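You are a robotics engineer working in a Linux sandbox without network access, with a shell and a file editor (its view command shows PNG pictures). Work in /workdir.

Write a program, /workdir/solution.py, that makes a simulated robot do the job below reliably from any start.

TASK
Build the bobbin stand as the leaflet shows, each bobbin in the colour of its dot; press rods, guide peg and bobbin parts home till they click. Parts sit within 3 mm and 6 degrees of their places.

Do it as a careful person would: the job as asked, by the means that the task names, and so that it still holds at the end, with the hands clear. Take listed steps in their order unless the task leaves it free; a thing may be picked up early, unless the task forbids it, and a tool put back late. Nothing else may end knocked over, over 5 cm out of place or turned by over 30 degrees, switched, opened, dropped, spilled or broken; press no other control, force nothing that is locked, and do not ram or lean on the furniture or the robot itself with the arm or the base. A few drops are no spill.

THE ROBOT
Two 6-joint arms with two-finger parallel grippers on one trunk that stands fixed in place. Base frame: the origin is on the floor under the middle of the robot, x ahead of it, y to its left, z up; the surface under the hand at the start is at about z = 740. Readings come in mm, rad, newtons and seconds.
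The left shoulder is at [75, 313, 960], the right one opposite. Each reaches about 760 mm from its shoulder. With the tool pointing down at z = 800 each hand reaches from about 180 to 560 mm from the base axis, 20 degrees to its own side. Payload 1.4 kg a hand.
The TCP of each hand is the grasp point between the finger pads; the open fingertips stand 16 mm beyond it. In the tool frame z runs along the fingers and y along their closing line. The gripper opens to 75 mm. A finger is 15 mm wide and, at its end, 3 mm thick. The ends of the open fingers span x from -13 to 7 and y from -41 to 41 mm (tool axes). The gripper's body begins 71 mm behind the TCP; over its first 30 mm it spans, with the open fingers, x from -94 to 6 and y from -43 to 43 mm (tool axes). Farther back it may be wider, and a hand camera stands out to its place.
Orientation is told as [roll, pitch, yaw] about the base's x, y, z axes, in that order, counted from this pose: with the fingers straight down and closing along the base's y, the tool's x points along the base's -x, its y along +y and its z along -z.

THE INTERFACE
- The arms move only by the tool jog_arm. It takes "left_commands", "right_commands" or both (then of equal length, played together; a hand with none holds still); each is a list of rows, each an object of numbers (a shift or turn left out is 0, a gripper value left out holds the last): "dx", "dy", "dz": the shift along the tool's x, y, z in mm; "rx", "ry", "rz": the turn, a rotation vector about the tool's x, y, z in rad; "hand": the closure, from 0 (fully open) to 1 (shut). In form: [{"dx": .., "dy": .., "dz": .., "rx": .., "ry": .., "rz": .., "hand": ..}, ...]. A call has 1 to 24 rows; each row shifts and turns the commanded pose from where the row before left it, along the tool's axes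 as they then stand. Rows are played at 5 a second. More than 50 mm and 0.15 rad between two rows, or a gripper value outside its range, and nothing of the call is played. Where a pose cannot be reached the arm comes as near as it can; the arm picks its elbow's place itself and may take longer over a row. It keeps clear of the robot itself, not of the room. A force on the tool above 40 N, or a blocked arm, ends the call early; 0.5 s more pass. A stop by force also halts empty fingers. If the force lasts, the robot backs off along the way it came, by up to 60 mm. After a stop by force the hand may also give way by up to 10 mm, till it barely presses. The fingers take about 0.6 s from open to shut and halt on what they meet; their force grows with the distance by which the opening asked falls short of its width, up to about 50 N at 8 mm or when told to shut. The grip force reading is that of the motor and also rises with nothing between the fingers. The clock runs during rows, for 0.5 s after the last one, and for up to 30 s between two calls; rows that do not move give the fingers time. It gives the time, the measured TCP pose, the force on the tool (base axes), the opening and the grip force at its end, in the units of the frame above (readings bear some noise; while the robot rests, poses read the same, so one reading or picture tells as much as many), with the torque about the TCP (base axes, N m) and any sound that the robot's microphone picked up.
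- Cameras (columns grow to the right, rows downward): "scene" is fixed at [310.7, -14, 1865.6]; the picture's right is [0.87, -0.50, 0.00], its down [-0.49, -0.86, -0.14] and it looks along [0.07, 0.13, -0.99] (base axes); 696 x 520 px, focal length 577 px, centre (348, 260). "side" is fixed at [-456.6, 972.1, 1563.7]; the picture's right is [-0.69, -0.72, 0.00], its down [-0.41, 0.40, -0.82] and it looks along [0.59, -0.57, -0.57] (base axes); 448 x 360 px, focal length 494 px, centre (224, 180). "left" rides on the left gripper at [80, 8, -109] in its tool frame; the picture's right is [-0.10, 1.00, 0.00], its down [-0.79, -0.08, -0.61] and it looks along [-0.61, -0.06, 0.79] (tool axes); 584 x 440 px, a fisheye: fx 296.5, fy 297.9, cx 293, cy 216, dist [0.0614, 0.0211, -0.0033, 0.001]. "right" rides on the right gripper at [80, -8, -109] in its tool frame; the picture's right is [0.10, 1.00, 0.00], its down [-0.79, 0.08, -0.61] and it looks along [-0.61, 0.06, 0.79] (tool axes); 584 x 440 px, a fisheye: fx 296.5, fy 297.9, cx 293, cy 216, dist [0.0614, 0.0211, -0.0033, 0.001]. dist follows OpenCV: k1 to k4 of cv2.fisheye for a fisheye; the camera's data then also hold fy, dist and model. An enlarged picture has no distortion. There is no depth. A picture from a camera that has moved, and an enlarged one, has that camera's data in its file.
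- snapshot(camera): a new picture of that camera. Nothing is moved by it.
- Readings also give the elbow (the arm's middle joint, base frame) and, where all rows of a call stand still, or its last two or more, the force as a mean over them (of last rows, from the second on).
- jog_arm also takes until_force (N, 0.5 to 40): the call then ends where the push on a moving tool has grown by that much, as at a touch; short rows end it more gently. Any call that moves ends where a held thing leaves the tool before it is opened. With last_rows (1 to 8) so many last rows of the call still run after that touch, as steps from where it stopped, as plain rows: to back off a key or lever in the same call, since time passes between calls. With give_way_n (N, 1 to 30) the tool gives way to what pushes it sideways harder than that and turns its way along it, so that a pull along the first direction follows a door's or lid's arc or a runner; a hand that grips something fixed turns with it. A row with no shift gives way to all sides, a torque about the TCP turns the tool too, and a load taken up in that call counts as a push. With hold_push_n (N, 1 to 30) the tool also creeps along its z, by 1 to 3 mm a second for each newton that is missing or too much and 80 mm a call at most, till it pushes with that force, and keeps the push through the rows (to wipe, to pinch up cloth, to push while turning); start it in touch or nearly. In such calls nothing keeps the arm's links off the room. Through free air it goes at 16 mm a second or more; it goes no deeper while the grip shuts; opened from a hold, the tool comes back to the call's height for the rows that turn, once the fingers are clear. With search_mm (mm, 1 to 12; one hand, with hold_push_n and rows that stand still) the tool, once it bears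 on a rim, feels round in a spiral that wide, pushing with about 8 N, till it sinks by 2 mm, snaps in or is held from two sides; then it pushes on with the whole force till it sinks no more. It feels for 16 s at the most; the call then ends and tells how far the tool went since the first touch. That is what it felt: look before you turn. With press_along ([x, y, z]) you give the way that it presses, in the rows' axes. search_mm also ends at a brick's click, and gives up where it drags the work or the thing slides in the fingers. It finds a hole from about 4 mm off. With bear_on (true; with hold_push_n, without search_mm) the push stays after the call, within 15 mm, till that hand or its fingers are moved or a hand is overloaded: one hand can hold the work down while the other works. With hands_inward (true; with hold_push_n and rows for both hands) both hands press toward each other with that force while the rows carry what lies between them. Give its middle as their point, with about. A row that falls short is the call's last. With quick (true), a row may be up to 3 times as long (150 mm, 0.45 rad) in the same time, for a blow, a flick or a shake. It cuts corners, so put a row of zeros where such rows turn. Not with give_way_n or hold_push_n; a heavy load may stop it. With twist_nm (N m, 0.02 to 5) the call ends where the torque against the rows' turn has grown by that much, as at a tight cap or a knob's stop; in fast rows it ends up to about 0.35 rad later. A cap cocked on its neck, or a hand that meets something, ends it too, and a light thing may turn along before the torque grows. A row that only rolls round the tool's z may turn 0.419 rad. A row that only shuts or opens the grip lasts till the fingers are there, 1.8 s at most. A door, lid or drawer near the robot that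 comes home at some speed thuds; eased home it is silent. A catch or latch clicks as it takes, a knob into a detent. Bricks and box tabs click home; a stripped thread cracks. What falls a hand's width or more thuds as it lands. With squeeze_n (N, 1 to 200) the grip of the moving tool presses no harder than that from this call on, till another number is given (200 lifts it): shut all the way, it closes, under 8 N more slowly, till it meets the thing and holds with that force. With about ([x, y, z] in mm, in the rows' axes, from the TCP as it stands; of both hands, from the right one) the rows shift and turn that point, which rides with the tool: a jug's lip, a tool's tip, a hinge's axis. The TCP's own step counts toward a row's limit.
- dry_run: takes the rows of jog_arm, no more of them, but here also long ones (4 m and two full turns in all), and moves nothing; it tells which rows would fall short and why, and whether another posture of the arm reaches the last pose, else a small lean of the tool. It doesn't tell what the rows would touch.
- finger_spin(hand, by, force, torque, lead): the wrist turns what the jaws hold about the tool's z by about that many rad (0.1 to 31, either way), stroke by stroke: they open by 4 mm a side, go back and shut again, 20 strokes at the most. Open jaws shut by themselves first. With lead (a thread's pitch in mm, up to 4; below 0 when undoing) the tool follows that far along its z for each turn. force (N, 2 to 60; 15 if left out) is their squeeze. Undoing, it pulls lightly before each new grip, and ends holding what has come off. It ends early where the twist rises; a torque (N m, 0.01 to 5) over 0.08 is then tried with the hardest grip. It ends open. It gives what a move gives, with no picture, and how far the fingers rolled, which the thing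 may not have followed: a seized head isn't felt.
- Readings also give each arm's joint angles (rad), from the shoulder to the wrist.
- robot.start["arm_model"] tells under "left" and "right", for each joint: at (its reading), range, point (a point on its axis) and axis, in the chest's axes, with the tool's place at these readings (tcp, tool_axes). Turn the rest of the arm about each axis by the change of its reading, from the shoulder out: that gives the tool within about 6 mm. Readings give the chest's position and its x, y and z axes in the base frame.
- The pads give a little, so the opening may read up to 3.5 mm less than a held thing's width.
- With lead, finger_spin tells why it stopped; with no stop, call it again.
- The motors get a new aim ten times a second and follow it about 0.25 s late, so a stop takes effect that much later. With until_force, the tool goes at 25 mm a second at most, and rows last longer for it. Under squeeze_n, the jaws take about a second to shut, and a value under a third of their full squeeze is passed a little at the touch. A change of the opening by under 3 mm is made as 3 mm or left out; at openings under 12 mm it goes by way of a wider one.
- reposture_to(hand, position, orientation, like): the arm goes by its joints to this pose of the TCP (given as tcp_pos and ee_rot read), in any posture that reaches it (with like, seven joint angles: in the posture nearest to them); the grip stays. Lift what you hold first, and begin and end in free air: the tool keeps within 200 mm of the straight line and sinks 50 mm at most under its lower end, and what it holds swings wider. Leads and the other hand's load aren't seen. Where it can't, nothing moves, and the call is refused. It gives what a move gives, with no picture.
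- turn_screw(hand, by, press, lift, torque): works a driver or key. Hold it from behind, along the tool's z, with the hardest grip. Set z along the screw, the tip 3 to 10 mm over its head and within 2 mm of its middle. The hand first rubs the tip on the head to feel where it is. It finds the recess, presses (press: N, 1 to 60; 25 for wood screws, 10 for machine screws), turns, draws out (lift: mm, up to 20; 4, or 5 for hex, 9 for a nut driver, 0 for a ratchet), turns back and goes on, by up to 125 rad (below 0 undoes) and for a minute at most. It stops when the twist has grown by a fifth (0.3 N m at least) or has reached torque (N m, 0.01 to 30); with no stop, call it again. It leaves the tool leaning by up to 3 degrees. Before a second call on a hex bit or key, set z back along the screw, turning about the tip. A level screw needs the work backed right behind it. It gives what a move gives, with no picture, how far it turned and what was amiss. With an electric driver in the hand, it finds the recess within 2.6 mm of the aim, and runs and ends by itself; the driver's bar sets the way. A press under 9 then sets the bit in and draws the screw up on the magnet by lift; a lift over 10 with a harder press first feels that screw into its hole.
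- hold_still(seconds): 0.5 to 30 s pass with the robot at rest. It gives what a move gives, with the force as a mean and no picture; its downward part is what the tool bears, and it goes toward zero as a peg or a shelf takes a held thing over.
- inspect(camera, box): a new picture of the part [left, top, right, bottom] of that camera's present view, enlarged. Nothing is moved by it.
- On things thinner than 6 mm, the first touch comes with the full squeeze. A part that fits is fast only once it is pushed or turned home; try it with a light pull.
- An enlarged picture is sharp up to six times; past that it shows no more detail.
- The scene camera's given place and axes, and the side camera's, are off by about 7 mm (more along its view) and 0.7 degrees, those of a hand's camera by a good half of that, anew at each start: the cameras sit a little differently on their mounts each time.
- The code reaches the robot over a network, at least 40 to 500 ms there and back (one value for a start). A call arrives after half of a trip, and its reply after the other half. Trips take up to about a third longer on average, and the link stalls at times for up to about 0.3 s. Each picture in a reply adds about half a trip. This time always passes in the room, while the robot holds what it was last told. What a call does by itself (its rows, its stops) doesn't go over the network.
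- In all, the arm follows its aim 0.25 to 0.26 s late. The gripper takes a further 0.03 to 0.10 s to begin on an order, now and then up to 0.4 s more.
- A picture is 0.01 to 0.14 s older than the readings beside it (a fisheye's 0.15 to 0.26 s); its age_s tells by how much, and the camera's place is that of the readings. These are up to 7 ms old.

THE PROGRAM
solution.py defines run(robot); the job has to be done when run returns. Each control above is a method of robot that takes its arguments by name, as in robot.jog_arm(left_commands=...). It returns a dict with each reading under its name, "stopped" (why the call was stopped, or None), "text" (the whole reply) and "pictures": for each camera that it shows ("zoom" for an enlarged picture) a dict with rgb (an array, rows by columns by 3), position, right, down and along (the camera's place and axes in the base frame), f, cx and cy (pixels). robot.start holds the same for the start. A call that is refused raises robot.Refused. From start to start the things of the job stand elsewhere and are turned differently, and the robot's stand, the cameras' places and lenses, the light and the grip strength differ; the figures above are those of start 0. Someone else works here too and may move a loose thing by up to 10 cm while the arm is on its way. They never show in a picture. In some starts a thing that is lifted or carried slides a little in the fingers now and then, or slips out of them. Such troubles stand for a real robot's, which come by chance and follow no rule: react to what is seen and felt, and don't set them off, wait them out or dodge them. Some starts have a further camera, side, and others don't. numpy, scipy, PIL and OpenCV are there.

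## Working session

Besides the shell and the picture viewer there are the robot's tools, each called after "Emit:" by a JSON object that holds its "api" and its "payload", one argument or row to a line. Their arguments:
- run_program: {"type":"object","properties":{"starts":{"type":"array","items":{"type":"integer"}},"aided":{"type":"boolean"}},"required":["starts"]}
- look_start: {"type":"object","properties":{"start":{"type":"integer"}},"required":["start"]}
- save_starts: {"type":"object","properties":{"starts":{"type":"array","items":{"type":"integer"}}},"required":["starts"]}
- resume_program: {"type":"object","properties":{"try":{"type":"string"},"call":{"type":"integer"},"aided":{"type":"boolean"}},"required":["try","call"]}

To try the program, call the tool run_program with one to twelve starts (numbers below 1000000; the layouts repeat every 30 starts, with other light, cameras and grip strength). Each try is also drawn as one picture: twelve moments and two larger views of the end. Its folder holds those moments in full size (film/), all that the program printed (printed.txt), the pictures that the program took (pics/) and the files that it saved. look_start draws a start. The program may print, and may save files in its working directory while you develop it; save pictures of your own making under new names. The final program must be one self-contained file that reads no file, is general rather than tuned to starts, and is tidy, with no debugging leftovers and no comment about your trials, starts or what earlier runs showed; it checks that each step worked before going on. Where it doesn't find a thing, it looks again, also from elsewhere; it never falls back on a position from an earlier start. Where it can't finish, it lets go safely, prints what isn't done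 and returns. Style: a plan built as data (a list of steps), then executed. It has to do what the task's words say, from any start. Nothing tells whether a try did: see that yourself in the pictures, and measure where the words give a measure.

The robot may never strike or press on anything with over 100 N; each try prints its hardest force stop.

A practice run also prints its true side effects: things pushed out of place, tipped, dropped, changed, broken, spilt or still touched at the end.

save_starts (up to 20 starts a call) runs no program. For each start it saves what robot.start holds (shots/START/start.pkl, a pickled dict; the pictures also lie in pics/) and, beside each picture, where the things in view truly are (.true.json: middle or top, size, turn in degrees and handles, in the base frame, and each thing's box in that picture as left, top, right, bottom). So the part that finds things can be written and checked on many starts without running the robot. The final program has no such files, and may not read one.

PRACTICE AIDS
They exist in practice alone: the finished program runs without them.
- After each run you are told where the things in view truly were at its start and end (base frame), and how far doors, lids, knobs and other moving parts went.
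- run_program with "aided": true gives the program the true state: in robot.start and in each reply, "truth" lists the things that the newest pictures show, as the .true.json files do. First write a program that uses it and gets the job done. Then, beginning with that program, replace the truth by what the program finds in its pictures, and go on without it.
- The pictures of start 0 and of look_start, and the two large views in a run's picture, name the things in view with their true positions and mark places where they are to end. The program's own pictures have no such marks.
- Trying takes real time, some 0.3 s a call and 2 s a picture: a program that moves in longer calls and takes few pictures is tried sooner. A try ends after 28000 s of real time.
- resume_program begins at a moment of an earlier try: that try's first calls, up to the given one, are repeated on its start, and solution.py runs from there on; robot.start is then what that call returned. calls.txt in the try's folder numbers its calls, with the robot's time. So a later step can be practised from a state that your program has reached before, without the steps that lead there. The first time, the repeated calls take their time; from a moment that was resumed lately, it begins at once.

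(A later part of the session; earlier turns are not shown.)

```bash
cd /workdir && cat src/k_job.py
```

```text
# ------------------------------------------------------------------- the job

# A step seats one part: seat is the place of its foot on the plank, gates are the heights of the
# rims that the foot has to pass on its way down, and force (N) is the most that it is pressed with.
# A keyed part clicks only when it is turned the right way.
Step = namedtuple("Step", "kind colour seat gates force clicks keyed", defaults=(32, True, False))
PLAN = [
    Step(PEG_KIND, None, PEG_HOLE - 13 * UP, [0]),
    *(Step(ROD_KIND, None, hole - 18 * UP, [0]) for hole in ROD_HOLES),
    *(Step(WHORL_KIND, colour, hole, [ROD_TOP], force=8, clicks=False) for colour, hole in zip(COLOURS, ROD_HOLES)),
    *(Step(CORE_KIND, colour, hole + 18 * UP, [ROD_TOP, 28]) for colour, hole in zip(COLOURS, ROD_HOLES)),
    *(Step(END_KIND, colour, hole + 78 * UP, [ROD_TOP, 88], keyed=True) for colour, hole in zip(COLOURS, ROD_HOLES)),
    Step(RAIL_KIND, None, ROD_HOLES[1] + 118 * UP, [ROD_TOP], force=10, clicks=False),
]
Errand = namedtuple("Errand", "step part move")
MOVES_PER_STEP, PATIENCE = 14, 9000


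def suits(part, step):
    return part.kind is step.kind and part.colour == step.colour


class Job:
    """Works through the plan, one errand of a hand at a time."""

    def __init__(self, robot):
        self.bench = Bench(Rig(robot), [Part(step.kind, step.colour) for step in PLAN])
        self.todo, self.unclicked, self.errand, self.stance, self.setbacks = list(PLAN), [], None, None, 0

    def seat(self, step):
        return Spot(self.bench.plank.pose @ shift(*step.seat), step.gates[0] - step.seat[2] + HOVER, step.force)

    def prepare(self):
        """Finds the plank, lets each arm learn its errors on it, and takes stock of the trays."""
        bench = self.bench
        persist(bench.find_plank)
        bench.find_leaflet()
        for arm in bench.arms:
            persist(bench.calibrate, arm)
            persist(bench.survey, arm)

    def work(self):
        moves = 0
        while self.todo:
            if moves == MOVES_PER_STEP or self.bench.rig.time > PATIENCE:
                raise Trouble("too many attempts have failed")
            left = len(self.todo)
            try:
                self.advance()
            except Trouble as trouble:
                print(f"Trying again: {trouble}.")
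                trace("TROUBLE", trouble)  #dev
                persist(self.recover)
            moves = moves + 1 if len(self.todo) == left else 0

    def advance(self):
        """Takes a part unless one is in hand, and brings it to its seat or to a resting place."""
        self.stance = None
        self.bench.find_plank()
        if not self.errand:
            errand = step, part, move = self.choose()
            trace("===", str(part), move.arm.name, move.score, tilt_of(move.pick.tool), tilt_of(move.place.tool), "seat" if move.target.force else "rest", self.bench.rig.reply["time"])  #dev
            self.errand, self.stance, self.setbacks = errand, move.pick, 0
            Hand(self.bench, move.arm).take(part, move, 0 if self.threaded(part.pose, step) else part.kind.lift)
            checkpoint(self)  #dev
        step, part, move = self.errand
        hand, target = Hand(self.bench, move.arm), self.seat(step) if move.target.force else move.target
        if self.threaded(hand.where(), step):
            self.fit(hand, step, move.pick._replace(tool=move.arm.tool))
        else:
            place = self.stance = self.place_for(move, target)
            if not place or self.setbacks > 2:
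                self.put_aside(hand)
            elif target.force:
                self.fit(hand, step, place)
            else:
                hand.set_down(place.tool, place.opening, part.kind.lift)
        self.errand = None
        checkpoint(self)  #dev

    def choose(self):
        """The next errand: a part on its way to a seat of the present stage, or one that is in the way of it."""
        bench, kind = self.bench, self.todo[0].kind
        side = next(SIDES[name] for name, tray in TRAYS.items() if kind in tray.kinds)
        stage = sorted((s for s in self.todo if s.kind is kind), key=lambda s: -norm(self.seat(s).pose[:3, 3] - column(side)))
        for part in bench.loose():
            if part.kind is kind and part.lost:
                seats = [self.seat(s).pose for s in stage if suits(part, s)]
                seats = [seat for seat in seats if norm(seat[:2, 3] - part.whereabouts) < 60]
                bench.hunt(part, [Part(kind, part.colour, shift(0, 0, up) @ seat) for seat in seats for up in (0, 9)])
        pairs = [(step, part) for step in stage for part in bench.loose() if suits(part, step)]
        pairs.sort(key=lambda pair: not self.threaded(pair[1].pose, pair[0]))
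        for step, part in pairs:
            if kind is CORE_KIND and not part.oriented and not self.threaded(part.pose, step):
                bench.orient(part)
            planner = bench.planner(part)
            if self.threaded(part.pose, step):
                picks = planner.stances(Spot(part.pose, 14, step.force))
                move = planner.move(picks, picks, self.seat(step))
            elif part.overturned:
                move = planner.to_rest(planner.stances(part.spot), bench.rests(part))
            else:
                move = planner.first_move(planner.stances(part.spot), self.seat(step), bench.rests(part))
            if move:
                return Errand(step, part, move)
        for _, part in pairs:
            for blocker in bench.blockers(part):
                step, planner = next(s for s in self.todo if suits(blocker, s)), bench.planner(blocker)
                move = planner.by_rest(planner.stances(blocker.spot), self.seat(step), bench.rests(blocker, part))
                if move:
                    return Errand(step, blocker, move)
        pairs[0][1].lost = True
        raise Trouble(f"there is no way to take the {pairs[0][1]}")

    def threaded(self, at, step):
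        """Whether a part with the pose at already stands on the axis of a step's seat."""
        ends = apply(inv(self.seat(step).pose) @ at, [(0, 0, 0), 2 * step.kind.middle])
        return norm(ends[:, :2], axis=1).max() < 9 and ends[:, 2].min() < step.gates[0] - step.seat[2] - 2

    def place_for(self, move, target):
        """The planned stance at the target, or a new one after a setback, if the part has slid or if the target has moved."""
        arm = move.arm
        changes = untwist(inv(move.grasp.pose) @ arm.load.pose), untwist(inv(move.target.pose) @ target.pose)
        if not self.setbacks and all(norm(change[:3]) < 4 and norm(change[3:]) < 0.1 for change in changes):
            return move.place._replace(tool=move.place.tool @ move.grasp.pose @ inv(arm.load.pose))
        return self.bench.planner(arm.held, holder=arm).stances(target).get(0)

    def guide(self, hand, step, near):
        """A guide to that pose of the held part on its seat which is most like a given one."""
        return Guide(hand, step, min(self.seat(step).pose @ step.kind.turns, key=lambda T: norm(T[:3, :3] - near[:3, :3])))

    def fit(self, hand, step, place):
        """Seats the part in a hand, lets go of it and checks that it sits right."""
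        part, guide = hand.arm.held, self.guide(hand, step, place.tool @ hand.arm.load.pose)
        try:
            if not self.threaded(hand.where(), step):
                guide.hover()
            guide.lead()
        finally:
            if guide.clicked:
                self.tick_off(step, part, guide.goal(0))
        part.pose, part.views = guide.goal(0), []
        hand.release(place.opening)
        if not guide.clicked:
            guide.verify()
            self.tick_off(step, part, part.pose)
            self.unclicked += [part] * step.clicks
        print("seated", part, guide.clicked, round(self.bench.rig.time))  #dev

    def tick_off(self, step, part, at):
        part.pose, part.seated = at, True
        self.todo = [other for other in self.todo if other is not step]

    def put_aside(self, hand):
        """Sets a held part down on a free spot, or lets it go as close above one as the hand can get."""
        arm, part = hand.arm, hand.arm.held
        planner = self.bench.planner(part, holder=arm)
        for up in (0, 10, 25, 50, 90):
            for rest in self.bench.rests(part):
                place = planner.stances(rest._replace(pose=shift(0, 0, up) @ rest.pose)).get(0)
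                if place:
                    hand.set_down(place.tool, place.opening, part.kind.lift)
                    part.pose, part.lost = rest.pose, part.lost or up > 0
                    return
        raise Trouble(f"there is no place to set the {part} down")

    def recover(self):
        """Notes which stance did not work, and frees the hand from a part that has slipped out or is on the stand."""
        self.setbacks += 1
        if self.stance:
            self.bench.flops.append(self.stance.tool)
        if not self.errand:
            return
        step, part, move = self.errand
        arm, hand = move.arm, Hand(self.bench, move.arm)
        with contextlib.suppress(Trouble):
            self.bench.park(arm.other)
        if arm.held and part.seated:
            arm.straight(arm.tool, step=5)
            hand.release(arm.width + 14)
        elif arm.held and arm.width < 3:
            part.near, part.pose, part.lost = hand.where()[:2, 3], None, True
            hand.release(20)
        elif arm.held:
            self.guide(hand, step, hand.where()).break_off()
        if not arm.held:
            self.errand = None

    def stand_clear(self):
        """Sets down whatever is still held and takes both hands away."""
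        for arm in self.bench.arms:
            with contextlib.suppress(Trouble):
                if arm.held:
                    persist(self.put_aside, Hand(self.bench, arm))
        for arm in self.bench.arms:
            with contextlib.suppress(Trouble):
                persist(self.bench.park, arm)
            arm.open(75)


def persist(action, *arguments):
    """Does something, trying up to three times."""
    for tries_left in (2, 1, 0):
        try:
            return action(*arguments)
        except Trouble as trouble:
            trace("TROUBLE", trouble)  #dev
            if not tries_left:
                raise
            print(f"Trying again: {trouble}.")


def run(robot):
    job = Job(robot)
    try:
        job.prepare()
        checkpoint(job)  #dev
        job.work()
    except Trouble as trouble:
        print(f"Giving up: {trouble}.")
    job.stand_clear()
    for step in job.todo:
        print(f"Not done: the {Part(step.kind, step.colour)} is not fitted.")
    for part in job.unclicked:
        print(f"Not done: the {part} is in its place but has not clicked.")
    if not job.todo and not job.unclicked:
        print("The bobbin stand is built.")
```

```bash
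cd /workdir && cat src/i_bench.py
```

```text
# ----------------------------------------------------------------- the bench

Tray = namedtuple("Tray", "shape template middle wall kinds")
TRAYS = {"left": Tray(DISC_TRAY, RIM_TEMPLATE, (415, 405), 290, (WHORL_KIND, END_KIND)),
         "right": Tray(CORE_TRAY, RACK_TEMPLATE, (390, -290), 245, (PEG_KIND, ROD_KIND, CORE_KIND, RAIL_KIND))}
PLANK_FEATURES = np.array([*ROD_HOLES, *DOTS, PEG_HOLE, *(PLANK.corners[PLANK.corners[:, 2] == 0])])
ON_TABLE, AT_ANY_HEIGHT = (spread((6, 6, up), (0.02, 0.02, 3)) for up in (0.1, 18))
ABOVE_ALL = 905.0


class Part(Body):
    """A part to be fitted. While it is lost, its pose is the last one known, if any; near is where it is sought first.

    The pose of a core may be the wrong way up until it has been oriented.
    """

    def __init__(self, kind, colour, at=None):
        super().__init__(kind.shape, at, pivot=kind.middle)
        self.kind, self.colour, self.views = kind, colour, []
        self.lost, self.oriented, self.seated = at is None, False, False
        self.near = next(tray.middle for tray in TRAYS.values() if kind in tray.kinds)

    def __str__(self):
        return f"{self.colour or ''} {self.kind.name}".strip()

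    @property
    def middle(self):
        return apply(self.pose, self.kind.middle)

    @property
    def whereabouts(self):
        return self.near if self.pose is None else self.middle[:2]

    @property
    def overturned(self):
        """Whether it is a disc that has to be righted before it can be taken by its boss."""
        return self.kind in (WHORL_KIND, END_KIND) and self.pose[2, 2] < 0.65

    @property
    def spot(self):
        return Spot(self.pose, self.kind.lift)


def around(points, reach):
    points = np.atleast_2d(points)[:, :2]
    return np.array([points.min(0) - reach, points.max(0) + reach])


def still(bodies):
    """Copies of bodies that only hide things."""
    return [Body(b.shape, b.pose) for b in bodies]


class Bench:
    """What is known of the table, and the moves and looks that keep it known. flops are poses of a tool that did not work."""

    def __init__(self, rig, parts):
        self.rig, self.arms, self.parts, self.scene = rig, rig.arms, parts, rig.lens("scene")
        self.plank, self.fixtures, self.flops = None, {"stand": Body(STAND, np.eye(4))}, []
        left, right = (arm.tool[1, 3] for arm in self.arms)
        self.walls = {"right": min(-425, right - 70), "left": max(600, left + 70)}

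    def standing(self, *without):
        """All things on the table but the given ones and those in a hand."""
        without = [None, *without, *(arm.held for arm in self.arms)]
        return [b for b in (self.plank, *self.fixtures.values(), *self.parts) if b not in without and b.pose is not None]

    def built(self):
        return [part for part in self.parts if part.seated]

    def loose(self):
        return [part for part in self.parts if not part.seated and all(part is not arm.held for arm in self.arms)]

    def clutter(self, *without, beside=None, passes=()):
        """All but the given things, beside an arm that stays where it is or passes some poses."""
        points = np.vstack([apply(b.pose, b.shape.skin) for b in self.standing(*without)])
        floor = TRAY if TRAYS.keys() <= self.fixtures.keys() else ABOVE_ALL
        other = np.vstack([beside.points(T) for T in (beside.tool, *passes)]) if beside else []
        return Clutter(points, sorted(self.walls.values()), floor, other, self.rig.berth)

    def support(self, spots):
        """The height of the surface at a spot, or at each of many."""
        tops = [(self.plank, (135, 60), PLANK_TOP)] + [(self.fixtures.get(name), (130, 170), TRAY) for name in TRAYS]
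        inside = [((np.abs((spots - b.pose[:2, 3]) @ b.pose[:2, :2]) < size).all(-1), z) for b, size, z in tops if b]
        return np.select(*zip(*inside), TABLE)

    def room_to_press(self, arm, T, point, force):
        """The room (mm) that is left to the robot's body by the pose to aim at for pressing down with a force."""
        q = arm.model.strained(arm.model.rough(T), point, -force * UP)
        body = apply(self.fixtures["stand"].pose, STAND.skin)
        return min(room_around(body, arm.model.tool(q), arm.model.links(q)[1], 30, None, 10, -30) + 4, 300 * leeway(q))

    def rests(self, part, clear_of=None):
        """Free spots on which a part could be set down and that are handy for both arms."""
        points = self.clutter(part).points
        spots = patch(150, 400, 16, 41, (450, 50))
        spots = spots[spots[:, 1] > self.walls["right"] + 120]
        room = cdist(spots, points[points[:, 2] < 950, :2]).min(1)
        effort = np.max([norm(spots - column(side)[:2], axis=1) for side in SIDES.values()], 0) - 3 * np.minimum(room, 80)
        effort[room < 30] = np.inf
        if clear_of:
            effort[norm(spots - clear_of.middle[:2], axis=1) < 170] = np.inf
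        for _ in range(12):
            if np.isinf(effort).all():
                return
            x, y = spots[effort.argmin()]
            effort[norm(spots - (x, y), axis=1) < 70] = np.inf
            for lie in RIGHTING if part.overturned else LIES[part.kind]:
                for yaw in degrees(0, 360, 40)[:len(lie.yaws)]:
                    at = flat(x, y, self.support((x, y)), yaw) @ lie.pose
                    if part.shape.gap(apply(inv(at), points), 12) >= 12:
                        yield Spot(at, part.kind.lift)

    def planner(self, part, absent=(), holder=None):
        """A planner for all holds of a part, or for the one that a holder has on it."""
        grasps = RIM_GRASPS if part.overturned else part.kind.grasps
        holds = [(holder, Grasp(holder.load.pose, holder.width + 1, 0))] if holder else itertools.product(self.arms, grasps)
        return Planner(self, self.clutter(part, *absent), part.kind, list(holds))

    def blockers(self, part):
        """A small set of loose parts without which a part could be taken."""
        near = [p for p in self.loose() if p is not part and not p.lost and norm(p.middle - part.middle) < 220]
        near.sort(key=lambda p: -norm(p.middle[:2] - part.middle[:2]))

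        def ease(absent):
            planner = self.planner(part, absent)
            return planner.ease(planner.stances(part.spot))

        enough = ease(near) - 2.5
        for other in list(near):
            if ease([p for p in near if p is not other]) > enough:
                near.remove(other)
        return near[::-1] if np.isfinite(enough) else []

    # Moving about

    def way_to(self, arm, T, margin, berth=np.inf):
        clutter = self.clutter(beside=arm.other)
        clutter.berth = min(clutter.berth, berth)
        return clutter.route(arm.model, arm.q, arm.posture(T), arm.width, arm.load, margin)

    def make_room(self, arm, *tools):
        """Parks the other arm if it is near one of the tool's poses."""
        points, enough = arm.other.points(arm.other.tool), self.rig.berth + 10
        for T in tools:
            links = arm.model.links(np.nan_to_num(arm.model.rough(T)))[1]
            if room_around(points, T, links, arm.width, arm.load, enough) < enough - 1:
                return self.park(arm.other, *tools)

    def travel(self, arm, T, make_way=True):
        """Takes the tool through free air to the pose T."""
        if make_way:
            self.make_room(arm, T)
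        for margin, berth in ((20, np.inf), (12, np.inf), (6, 20), (5, 10)):
            path = self.way_to(arm, T, margin, berth)
            if path:
                return arm.follow(path)
            if make_way:
                self.park(arm.other, T)
        raise Trouble(f"there is no free way for the {arm.name} arm")

    def set_fingers(self, arm, width):
        """Gives an empty hand an opening, after parking it if the fingers would get near something where it is."""
        clutter = self.clutter()
        slacks = [clutter.slack(arm.model, arm.tool, w, enough=5, least=-50) for w in np.linspace(arm.width, width, 6)]
        if min(slacks) < slacks[0] - 0.5:
            self.park(arm)
        arm.open(width)

    def park(self, arm, *passes):
        """Takes an arm to its own side, clear of the other and of the poses that this will pass."""
        clutter = self.clutter(beside=arm.other, passes=passes)
        for T in parking(arm):
            if clutter.slack(arm.model, T, arm.width, arm.load, 20) >= 19.9:
                if norm(arm.tool[:3, 3] - T[:3, 3]) > 25:
                    self.travel(arm, T, make_way=False)
                return
        raise Trouble(f"the {arm.name} arm cannot get out of the way")

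    def overlook(self, arm, spots):
        """Pictures of spots on the table, each from as steeply above as the arm can get."""
        views = []
        for x, y in spots:
            target, clutter = np.array([x, y, TRAY]), self.clutter(beside=arm.other)
            clutter.floor = ABOVE_ALL
            tools = viewpoints(arm, target, (260, 400), (40, 90), 2000)
            sight = target - (tools @ arm.model.mount)[:, :3, 3]
            effort = np.abs(arm.model.rough(tools) - arm.q).max(1)
            for T in tools[np.argsort(norm(sight[:, :2], axis=1) + 0.5 * norm(sight, axis=1) + 40 * effort)]:
                if clutter.slack(arm.model, T, arm.width, enough=20) >= 20:
                    self.travel(arm, T)
                    views.append(arm.look())
                    break
        return views

    def watch(self, arm, points, passes):
        """Puts the hand where it sees the points beside the other hand, which is at the first of the poses it passes."""
        holder, middle = arm.other, points.mean(0)
        tools = np.r_[[arm.tool], viewpoints(arm, middle, (170, 420), (10, 55), 12000)]
        sight = middle - (tools @ arm.model.mount)[:, :3, 3]
        hopes = 2 * np.abs(unit(sight[:, :2]) @ unit(holder.tool[:2, 1])) - norm(sight, axis=1) / 300 - np.abs(unit(sight)[:, 2])
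        hopes[0] += 0.4
        clutter = self.clutter(beside=holder, passes=passes)
        covers = [Body(gripper_shape(round(holder.width)), passes[0]), *self.standing()]
        features, good = apply(self.plank.pose, PLANK_FEATURES), []
        for i in np.argsort(-np.nan_to_num(hopes, nan=-9)):
            if len(good) >= 60 or len(good) >= 4 and sorted(good)[-4][0] > hopes[i]:
                break
            if clutter.slack(arm.model, tools[i], arm.width, enough=20) >= (20 if i else 12):
                hidden = 1 - in_sight(arm, tools[i], points, covers).mean()
                good.append((hopes[i] - 3 * hidden - 0.1 * max(8 - in_sight(arm, tools[i], features).sum(), 0), i))
        for hope, i in sorted(good, reverse=True)[:6]:
            trace("watch", hope, i, tools[i][:3, 3])  #dev
            path = i and self.way_to(arm, tools[i], 14)
            if path:
                arm.follow(path)
            if path or i == 0:
                return

    # The plank, and the arms' errors

    def align_plank(self, view, near, latitude=ON_TABLE, covers=()):
        """The plank with its edges laid on those in a view, starting from the pose near."""
        plank = Body(PLANK, near, latitude)
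        built = [Body(p.shape, near @ inv(self.plank.pose) @ p.pose) for p in self.built()]
        align([view], [plank, *built, *covers], reaches=(14, 5, 3, 2), search=True)
        trace("plank", plank.match, plank.seen)  #dev
        return plank

    def spot_plank(self, view, region, latitude=ON_TABLE):
        """The plank as a view shows it somewhere in the region, or None."""
        hits = Survey([view]).search(PLANK_TEMPLATE, degrees(0, 360, 4), region)
        found = [(score, self.align_plank(view, flat(x, y, PLANK_TOP, yaw), latitude))
                 for score, x, y, yaw in hits if score >= hits[0][0] - 0.15]
        score, plank = max(found, key=lambda hit: hit[0] + hit[1].match)
        trace("  spotted", score, plank.match, plank.seen)  #dev
        return plank if plank.seen > 60 and plank.match > np.interp(score, (0.5, 0.6, 0.8), (0.72, 0.6, 0.5)) else None

    def find_plank(self):
        """Looks for the plank from above, moving the arms aside if it is not seen in its place; tells whether it has moved.

        The plank's size at first sight sets the height of the camera right.
        """
        for arm in (None, *sorted(self.arms, key=lambda arm: abs(arm.tool[1, 3]))):
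            if arm:
                self.park(arm)
            view = self.rig.look("scene", self.scene)
            plank = self.plank and self.align_plank(view, self.plank.pose, covers=sum((a.bulk() for a in self.arms), []))
            if plank and plank.match > 0.65 and plank.seen > 90:
                break
        else:
            plank = self.spot_plank(view, [(180, -280), (700, 380)], ON_TABLE if self.plank else AT_ANY_HEIGHT)
        if not plank:
            raise Trouble("the plank is not to be seen")
        if not self.plank:
            level = shift(0, 0, PLANK_TOP - plank.pose[2, 3])
            self.scene.camera, plank.pose = level @ self.scene.camera, level @ plank.pose
            self.plank = Body(PLANK, plank.pose)
        move = plank.pose @ inv(self.plank.pose)
        features = apply(self.plank.pose, PLANK_FEATURES)
        trace("  plank moved by", norm(apply(move, features) - features, axis=1).max())  #dev
        if norm(apply(move, features) - features, axis=1).max() < 4:
            return False
        for body in (self.plank, *self.built()):
            body.pose = move @ body.pose
        return True

    def find_leaflet(self):
        x0, y0 = self.plank.pose[:2, 3]
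        survey = Survey([self.rig.look("scene", self.scene)])
        score, x, y, yaw = survey.search(LEAFLET_TEMPLATE, degrees(-24, 25, 3), [(x0 + 140, -250), (900, 400)], 1)[0]
        self.fixtures["leaflet"] = Body(LEAFLET, flat(x - 5, y, TABLE, yaw) if score > 0.5 else shift(x0 + 165, y0, TABLE))

    def fit_mount(self, arm):
        """Finds how the camera sits on the hand from the fingers' edges in its picture; tells how well."""
        view = arm.look()
        fingers, view.riders = Body(finger_outline(arm.width), arm.tool, spread(3, 0.5)), []
        align([view], [fingers], reaches=(20, 6, 3, 2), search=True)
        trace("mount", arm.name, fingers.match, deg(untwist(inv(arm.tool) @ fingers.pose)))  #dev
        return fingers.match, inv(fingers.pose) @ view.camera

    def calibrate(self, arm, count=8):
        """Learns the arm's errors by looking at the plank from unlike postures."""
        self.park(arm.other)
        self.find_plank()
        arm.model.looks, mounts = [], []
        features = apply(self.plank.pose, PLANK_FEATURES)
        tools = viewpoints(arm, self.plank.pose[:3, 3], (240, 400), (25, 88))
        postures = arm.model.rough(tools) * (1.5, 1.5, 1.5, 1, 1, 0.7)
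        novelty = 99 - np.abs(tools[:, 2, 3] - 1000) / 100
        clutter = self.clutter(beside=arm.other)
        while len(arm.model.looks) < count:
            i = novelty.argmax()
            if novelty[i] <= 0 or len(mounts) > len(arm.model.looks) + 4:
                raise Trouble(f"the {arm.name} hand cannot make out the plank")
            novelty[i] = 0
            if in_sight(arm, tools[i], features).sum() < 9 or clutter.slack(arm.model, tools[i], 75, enough=25) < 25:
                continue
            novelty = np.minimum(novelty, norm(postures - postures[i], axis=1))
            self.travel(arm, tools[i])
            mounts.append(self.fit_mount(arm))
            arm.model.mount = max(mounts, key=lambda m: m[0])[1]
            view = arm.look()
            seen = self.spot_plank(view, around(self.plank.pose[:3, 3], 70), spread(8, 3))
            if seen:
                arm.model.learn(arm.q, arm.way, view.camera, seen)
                misfit = arm.model.solve(self.plank.pose)
                trace("calibrate", arm.name, deg(untwist(inv(self.plank.pose) @ seen.pose)), misfit)  #dev
                arm.update()
        if self.find_plank():
            raise Trouble("the plank has moved")
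        self.fixtures["stand"].pose = shift(*np.mean([a.model.values[:2] for a in self.arms if a.model.looks], 0), 0)

    # The trays and the loose parts

    def survey(self, arm, spots=(), sought=(), guesses=()):
        """Finds the tray on an arm's side with its parts, and looks for the sought parts at further spots too."""
        tray, yaws = TRAYS[arm.name], degrees(0, 360, 2)
        covers = [b for b in (self.fixtures["stand"], self.fixtures["leaflet"], self.plank)]
        self.park(arm.other)
        self.set_fingers(arm, 75)
        views = self.overlook(arm, [*spots, tray.middle])
        _, x, y, _ = Survey(views, covers).search(tray.template, yaws, around(tray.middle, 170), 1)[0]
        views += self.overlook(arm, np.add([(-100, 100), (-100, -100), (80, -100), (80, 100)], (x, y)))
        score, x, y, yaw = Survey(views, covers).search(tray.template, yaws, around(tray.middle, 220), 1)[0]
        found = Body(tray.shape, flat(x, y, TABLE, yaw), spread((4, 4, 0.5), (0.1, 0.1, 1.5)))
        fit(views, found, covers)
        trace("tray", score, found.match, x, y, np.degrees(yaw))  #dev
        if score < 0.4 or found.match < 0.5:
            raise Trouble(f"the {arm.name} tray is not to be seen")
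        if arm.name not in self.fixtures:
            self.walls[arm.name] = arm.side * max(arm.side * y + tray.wall, 420)
        self.fixtures[arm.name] = Body(tray.shape, found.pose)
        region = around([(x - 130, y - 130), (x + 130, y + 130), *spots], 170)
        if tray.shape is CORE_TRAY:
            guesses = [*guesses, *(Part(ROD_KIND, None, found.pose @ shift(*hole)) for hole in RACK_HOLES)]
        parts = [p for p in self.loose() if p in sought or p.kind in tray.kinds
                 and (p.lost or ((p.middle[:2] > region[0]) & (p.middle[:2] < region[1])).all())]
        unsure = [part for part in parts if part in sought or part.kind is PEG_KIND]
        self.recognise(views, region, parts, guesses, unsure)
        for part in unsure:
            if not part.lost:
                self.examine(arm, part)

    def recognise(self, views, region, parts, guesses, unsure):
        """Gives each of the parts the best place in the region at which its colours and edges show.

        The unsure parts may lie in any of their variant ways.
        """
        covers = still([*self.fixtures.values(), *self.built()])
        survey = Survey(views, covers, lambda spots: np.maximum(self.support(spots) - TRAY, 0))
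        scored = [(1.0, guess) for guess in guesses]
        for kind, colour in dict.fromkeys((p.kind, p.colour) for p in parts):
            variants = VARIANTS[kind][:None if any((p.kind, p.colour) == (kind, colour) for p in unsure) else 1]
            for lie in LIES[kind]:
                for score, x, y, yaw in survey.search(lie.template, lie.yaws, region, 3, colour):
                    at = flat(x, y, self.support((x, y)), yaw) @ lie.pose
                    scored += [(score, Part(kind, colour, at @ variant)) for variant in variants if score > 0.5]
        for _, guess in scored:
            guess.spread = spread((4, 4, 3), 10 if guess.kind is PEG_KIND else 2 if guess.kind is ROD_KIND else 5)
            fit(views, guess, covers)
        for part in parts:
            part.lost = True
        for score, guess in sorted(scored, key=lambda s: -s[0] - s[1].match):
            part = next((p for p in parts if p.lost and str(p) == str(guess)), None)
            taken = any(norm(p.middle - guess.middle) < 22 for p in self.parts if not p.lost)
            if not taken: trace("  guess", str(guess), score, guess.match, guess.middle, "taken" if taken else "" if part else "spare")  #dev
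            if part and not taken and guess.match > 0.45:
                part.pose, part.lost, part.oriented, part.views = guess.pose, False, False, []
        show("survey", views, [*(Body(p.shape, p.pose, 1) for p in parts if not p.lost), *covers])  #dev

    def nearest_first(self, part):
        return sorted(self.arms, key=lambda arm: norm(part.whereabouts - column(arm.side)[:2]))

    def hunt(self, part, guesses):
        """Looks for a lost part near where it last was, then all over the table."""
        arms = self.nearest_first(part)
        rounds = [(arms[0], ring(70, part.whereabouts, 3))]
        rounds += [(arm, patch(150, 230, 3, 3, (400, 220 * arm.side))) for arm in arms]
        for arm, spots in rounds:
            self.survey(arm, spots, [part], copy.deepcopy(guesses))
            if not part.lost:
                return
        raise Trouble(f"the {part} is not to be found")

    def examine(self, arm, part):
        """Tells from two close looks at its side in which of its variant ways a part lies."""
        box, covers = part.middle + 1.25 * (apply(part.pose, part.shape.corners) - part.middle), still(self.standing(part))
        looks = [(arm.look(), arm.look(box)) for _ in itertools.islice(self.side_views(arm, part), 2)]
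        probes = [Body(part.shape, part.pose @ v, spread((4, 4, 3), 8), part.kind.middle) for v in VARIANTS[part.kind]]
        for probe, (views, reach) in itertools.product(probes, zip(zip(*looks), (12, 20))):
            views = [copy.copy(view) for view in views]
            align(views, [probe, *covers], [([view], spread(0.8, 0.2)) for view in views[1:]], (reach, 6, 3), search=True)
        best = max(probes, key=lambda probe: probe.match)
        trace("examine", str(part), np.array([p.match for p in probes]), deg(untwist(inv(part.pose) @ best.pose)), best.pose[:3, 2])  #dev
        if looks: show("examine", [look[1] for look in looks], [best])  #dev
        part.pose, part.lost = best.pose, bool(looks) and best.match < 0.4

    def side_views(self, arm, part):
        """Takes the hand to one view of a part's side after another."""
        self.park(arm.other)
        tools, clutter = viewpoints(arm, part.middle, (190, 330), (20, 90)), self.clutter(beside=arm.other)
        sight, axis = part.middle - (tools @ arm.model.mount)[:, :3, 3], part.pose[:3, 2]
        effort = np.abs(arm.model.rough(tools) - arm.q).max(1)
        costs = 3 * (unit(sight) @ axis) ** 2 + norm(sight, axis=1) / 200 - 0.5 * np.abs(unit(sight)[:, 2]) + 0.2 * effort
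        while np.isfinite(costs).any():
            i = costs.argmin()
            costs[i] = np.inf
            side = part.middle - 12 * unit(sight[i]) + np.outer(np.linspace(-24, 24, 7), axis)
            if clutter.slack(arm.model, tools[i], arm.width, enough=20) < 20 or not in_sight(arm, tools[i], side, self.standing(part)).all():
                continue
            path = self.way_to(arm, tools[i], 14)
            costs += 2 * np.exp(-(norm(unit(sight) - unit(sight[i]), axis=1) / 0.5) ** 2)
            if path:
                arm.follow(path)
                yield

    def orient(self, core):
        """Tells a core's top from its foot, looking from several sides if need be."""
        arm, evidence, turns = self.nearest_first(core)[0], np.zeros(2), (np.eye(4), core.kind.flip)
        for _ in itertools.islice(self.side_views(arm, core), 5):
            self.relocate(arm, core)
            likeness = np.array([yarn_likeness(core.views[-1], core.pose @ turn) for turn in turns])
            trace("orient", str(core), likeness)  #dev
            evidence += np.maximum(likeness - 3, 0) ** 2
            core.oriented = np.ptp(evidence) > 9
            if core.oriented:
                break
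        core.pose = core.pose @ turns[evidence.argmax()]

    def relocate(self, arm, part):
        """Finds a part again from nearby; it is lost if it is not where it was."""
        middle, part.lost = part.middle, True
        self.look_round(arm, part)
        self.sharpen(arm, part, 3, 5)
        if norm(part.middle - middle) > 12:
            raise Trouble(f"the {part} is not where it was")
        part.lost = False

    def sharpen(self, arm, part, mm, turn):
        """Corrects the pose of a part from an enlarged picture."""
        view = arm.look(apply(part.pose, part.shape.corners))
        probe = Body(part.shape, part.pose, spread(mm, turn), part.kind.middle)
        bodies, older = [probe, *still(self.standing(part))], part.views[-2:]
        align([view], bodies, reaches=(24, 8, 3), search=True)
        match = probe.match
        align([view, *older], bodies, [([v], spread(0.8, 0.2)) for v in older], reaches=(8, 3, 2))
        trace("sharpen", str(part), match, probe.match, probe.seen, deg(untwist(inv(part.pose) @ probe.pose)))  #dev
        show("sharpen", [view], bodies)  #dev
        if match < 0.4:
            raise Trouble(f"the {part} is not where it was")
        part.pose = probe.pose
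        part.views.append(view)

    def look_round(self, arm, part):
        """Finds a part again from nearby, and makes sure that the loose parts around it have stayed in place."""
        view = arm.look()
        probe = Body(part.shape, part.pose, spread((6, 6, 2.5), 6), part.kind.middle)
        align([view], [probe, *still(self.standing(part))], reaches=(24, 8, 3), search=True)
        trace("round", probe.match, probe.seen, probe.pose[:3, 3] - part.pose[:3, 3])  #dev
        part.pose = probe.pose
        for other in self.loose():
            if other is not part and not other.lost and norm(other.middle - part.middle) < 180:
                probe = Body(other.shape, other.pose, spread(3, 2), other.kind.middle)
                align([view], [probe, *still(self.standing(other))], reaches=(12, 4, 2), search=True)
                trace("  neighbour", str(other), probe.match, probe.seen)  #dev
                if probe.seen > 40 and probe.match < 0.3:
                    other.lost = True
                    raise Trouble(f"the {other} is not where it was")

    def measure(self, part, at, focus):
        """Aligns both hands' cameras with the stand, and a part that is near the pose at with both."""
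        groups = {arm: [arm.look(), arm.look(focus)] for arm in self.arms}
        stand = [Body(b.shape, b.pose, FIXED) for b in (self.plank, *self.built())]
        probe = Body(part.shape, at, None, part.kind.middle)
        for arm, group in groups.items():
            told, latitude = group[0].camera, spread(2.5, 0.5) if arm.fix is UNFIXED else spread(1, 0.25)
            align(group[:1], [*stand, probe], [(group, latitude)], reaches=(14 if arm.fix is UNFIXED else 6, 4), search=True)
            change = untwist(inv(told) @ group[0].camera)
            if change @ np.linalg.solve(latitude, change) > 20:
                trace("  implausible", arm.name, deg(change))  #dev
                group[0].camera = group[1].camera = told
            if arm.held:
                probe.pose = at = group[0].camera @ inv(told) @ at
        probe.spread, views = spread(1.5, 2), sum(groups.values(), [])
        align(views, [*stand, probe], [(group, spread(0.7, 0.15)) for group in groups.values()], reaches=(16, 6, 3, 2), search=True)
        if any(arm.held for arm in self.arms):
            probe = slid_down(views, probe, probe.pose if probe.match > 0.45 else at, still(stand))
        trace("measure", probe.match, probe.seen, stand[0].match, stand[0].seen, *(deg(untwist(inv(a.tool) @ g[0].camera @ inv(a.model.mount))).round(1) for a, g in groups.items()))  #dev
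        show("measure", views, [*stand, probe])  #dev
        found = sum(b.match * b.seen for b in stand) > 0.35 * sum(b.seen for b in stand)
        for arm, group in groups.items():
            arm.update(group[0].camera @ inv(arm.tool @ arm.model.mount) @ arm.fix if found and probe.match > 0.45 else UNFIXED)
        if not found:
            raise Trouble("the stand is not where it was")
        return probe
```

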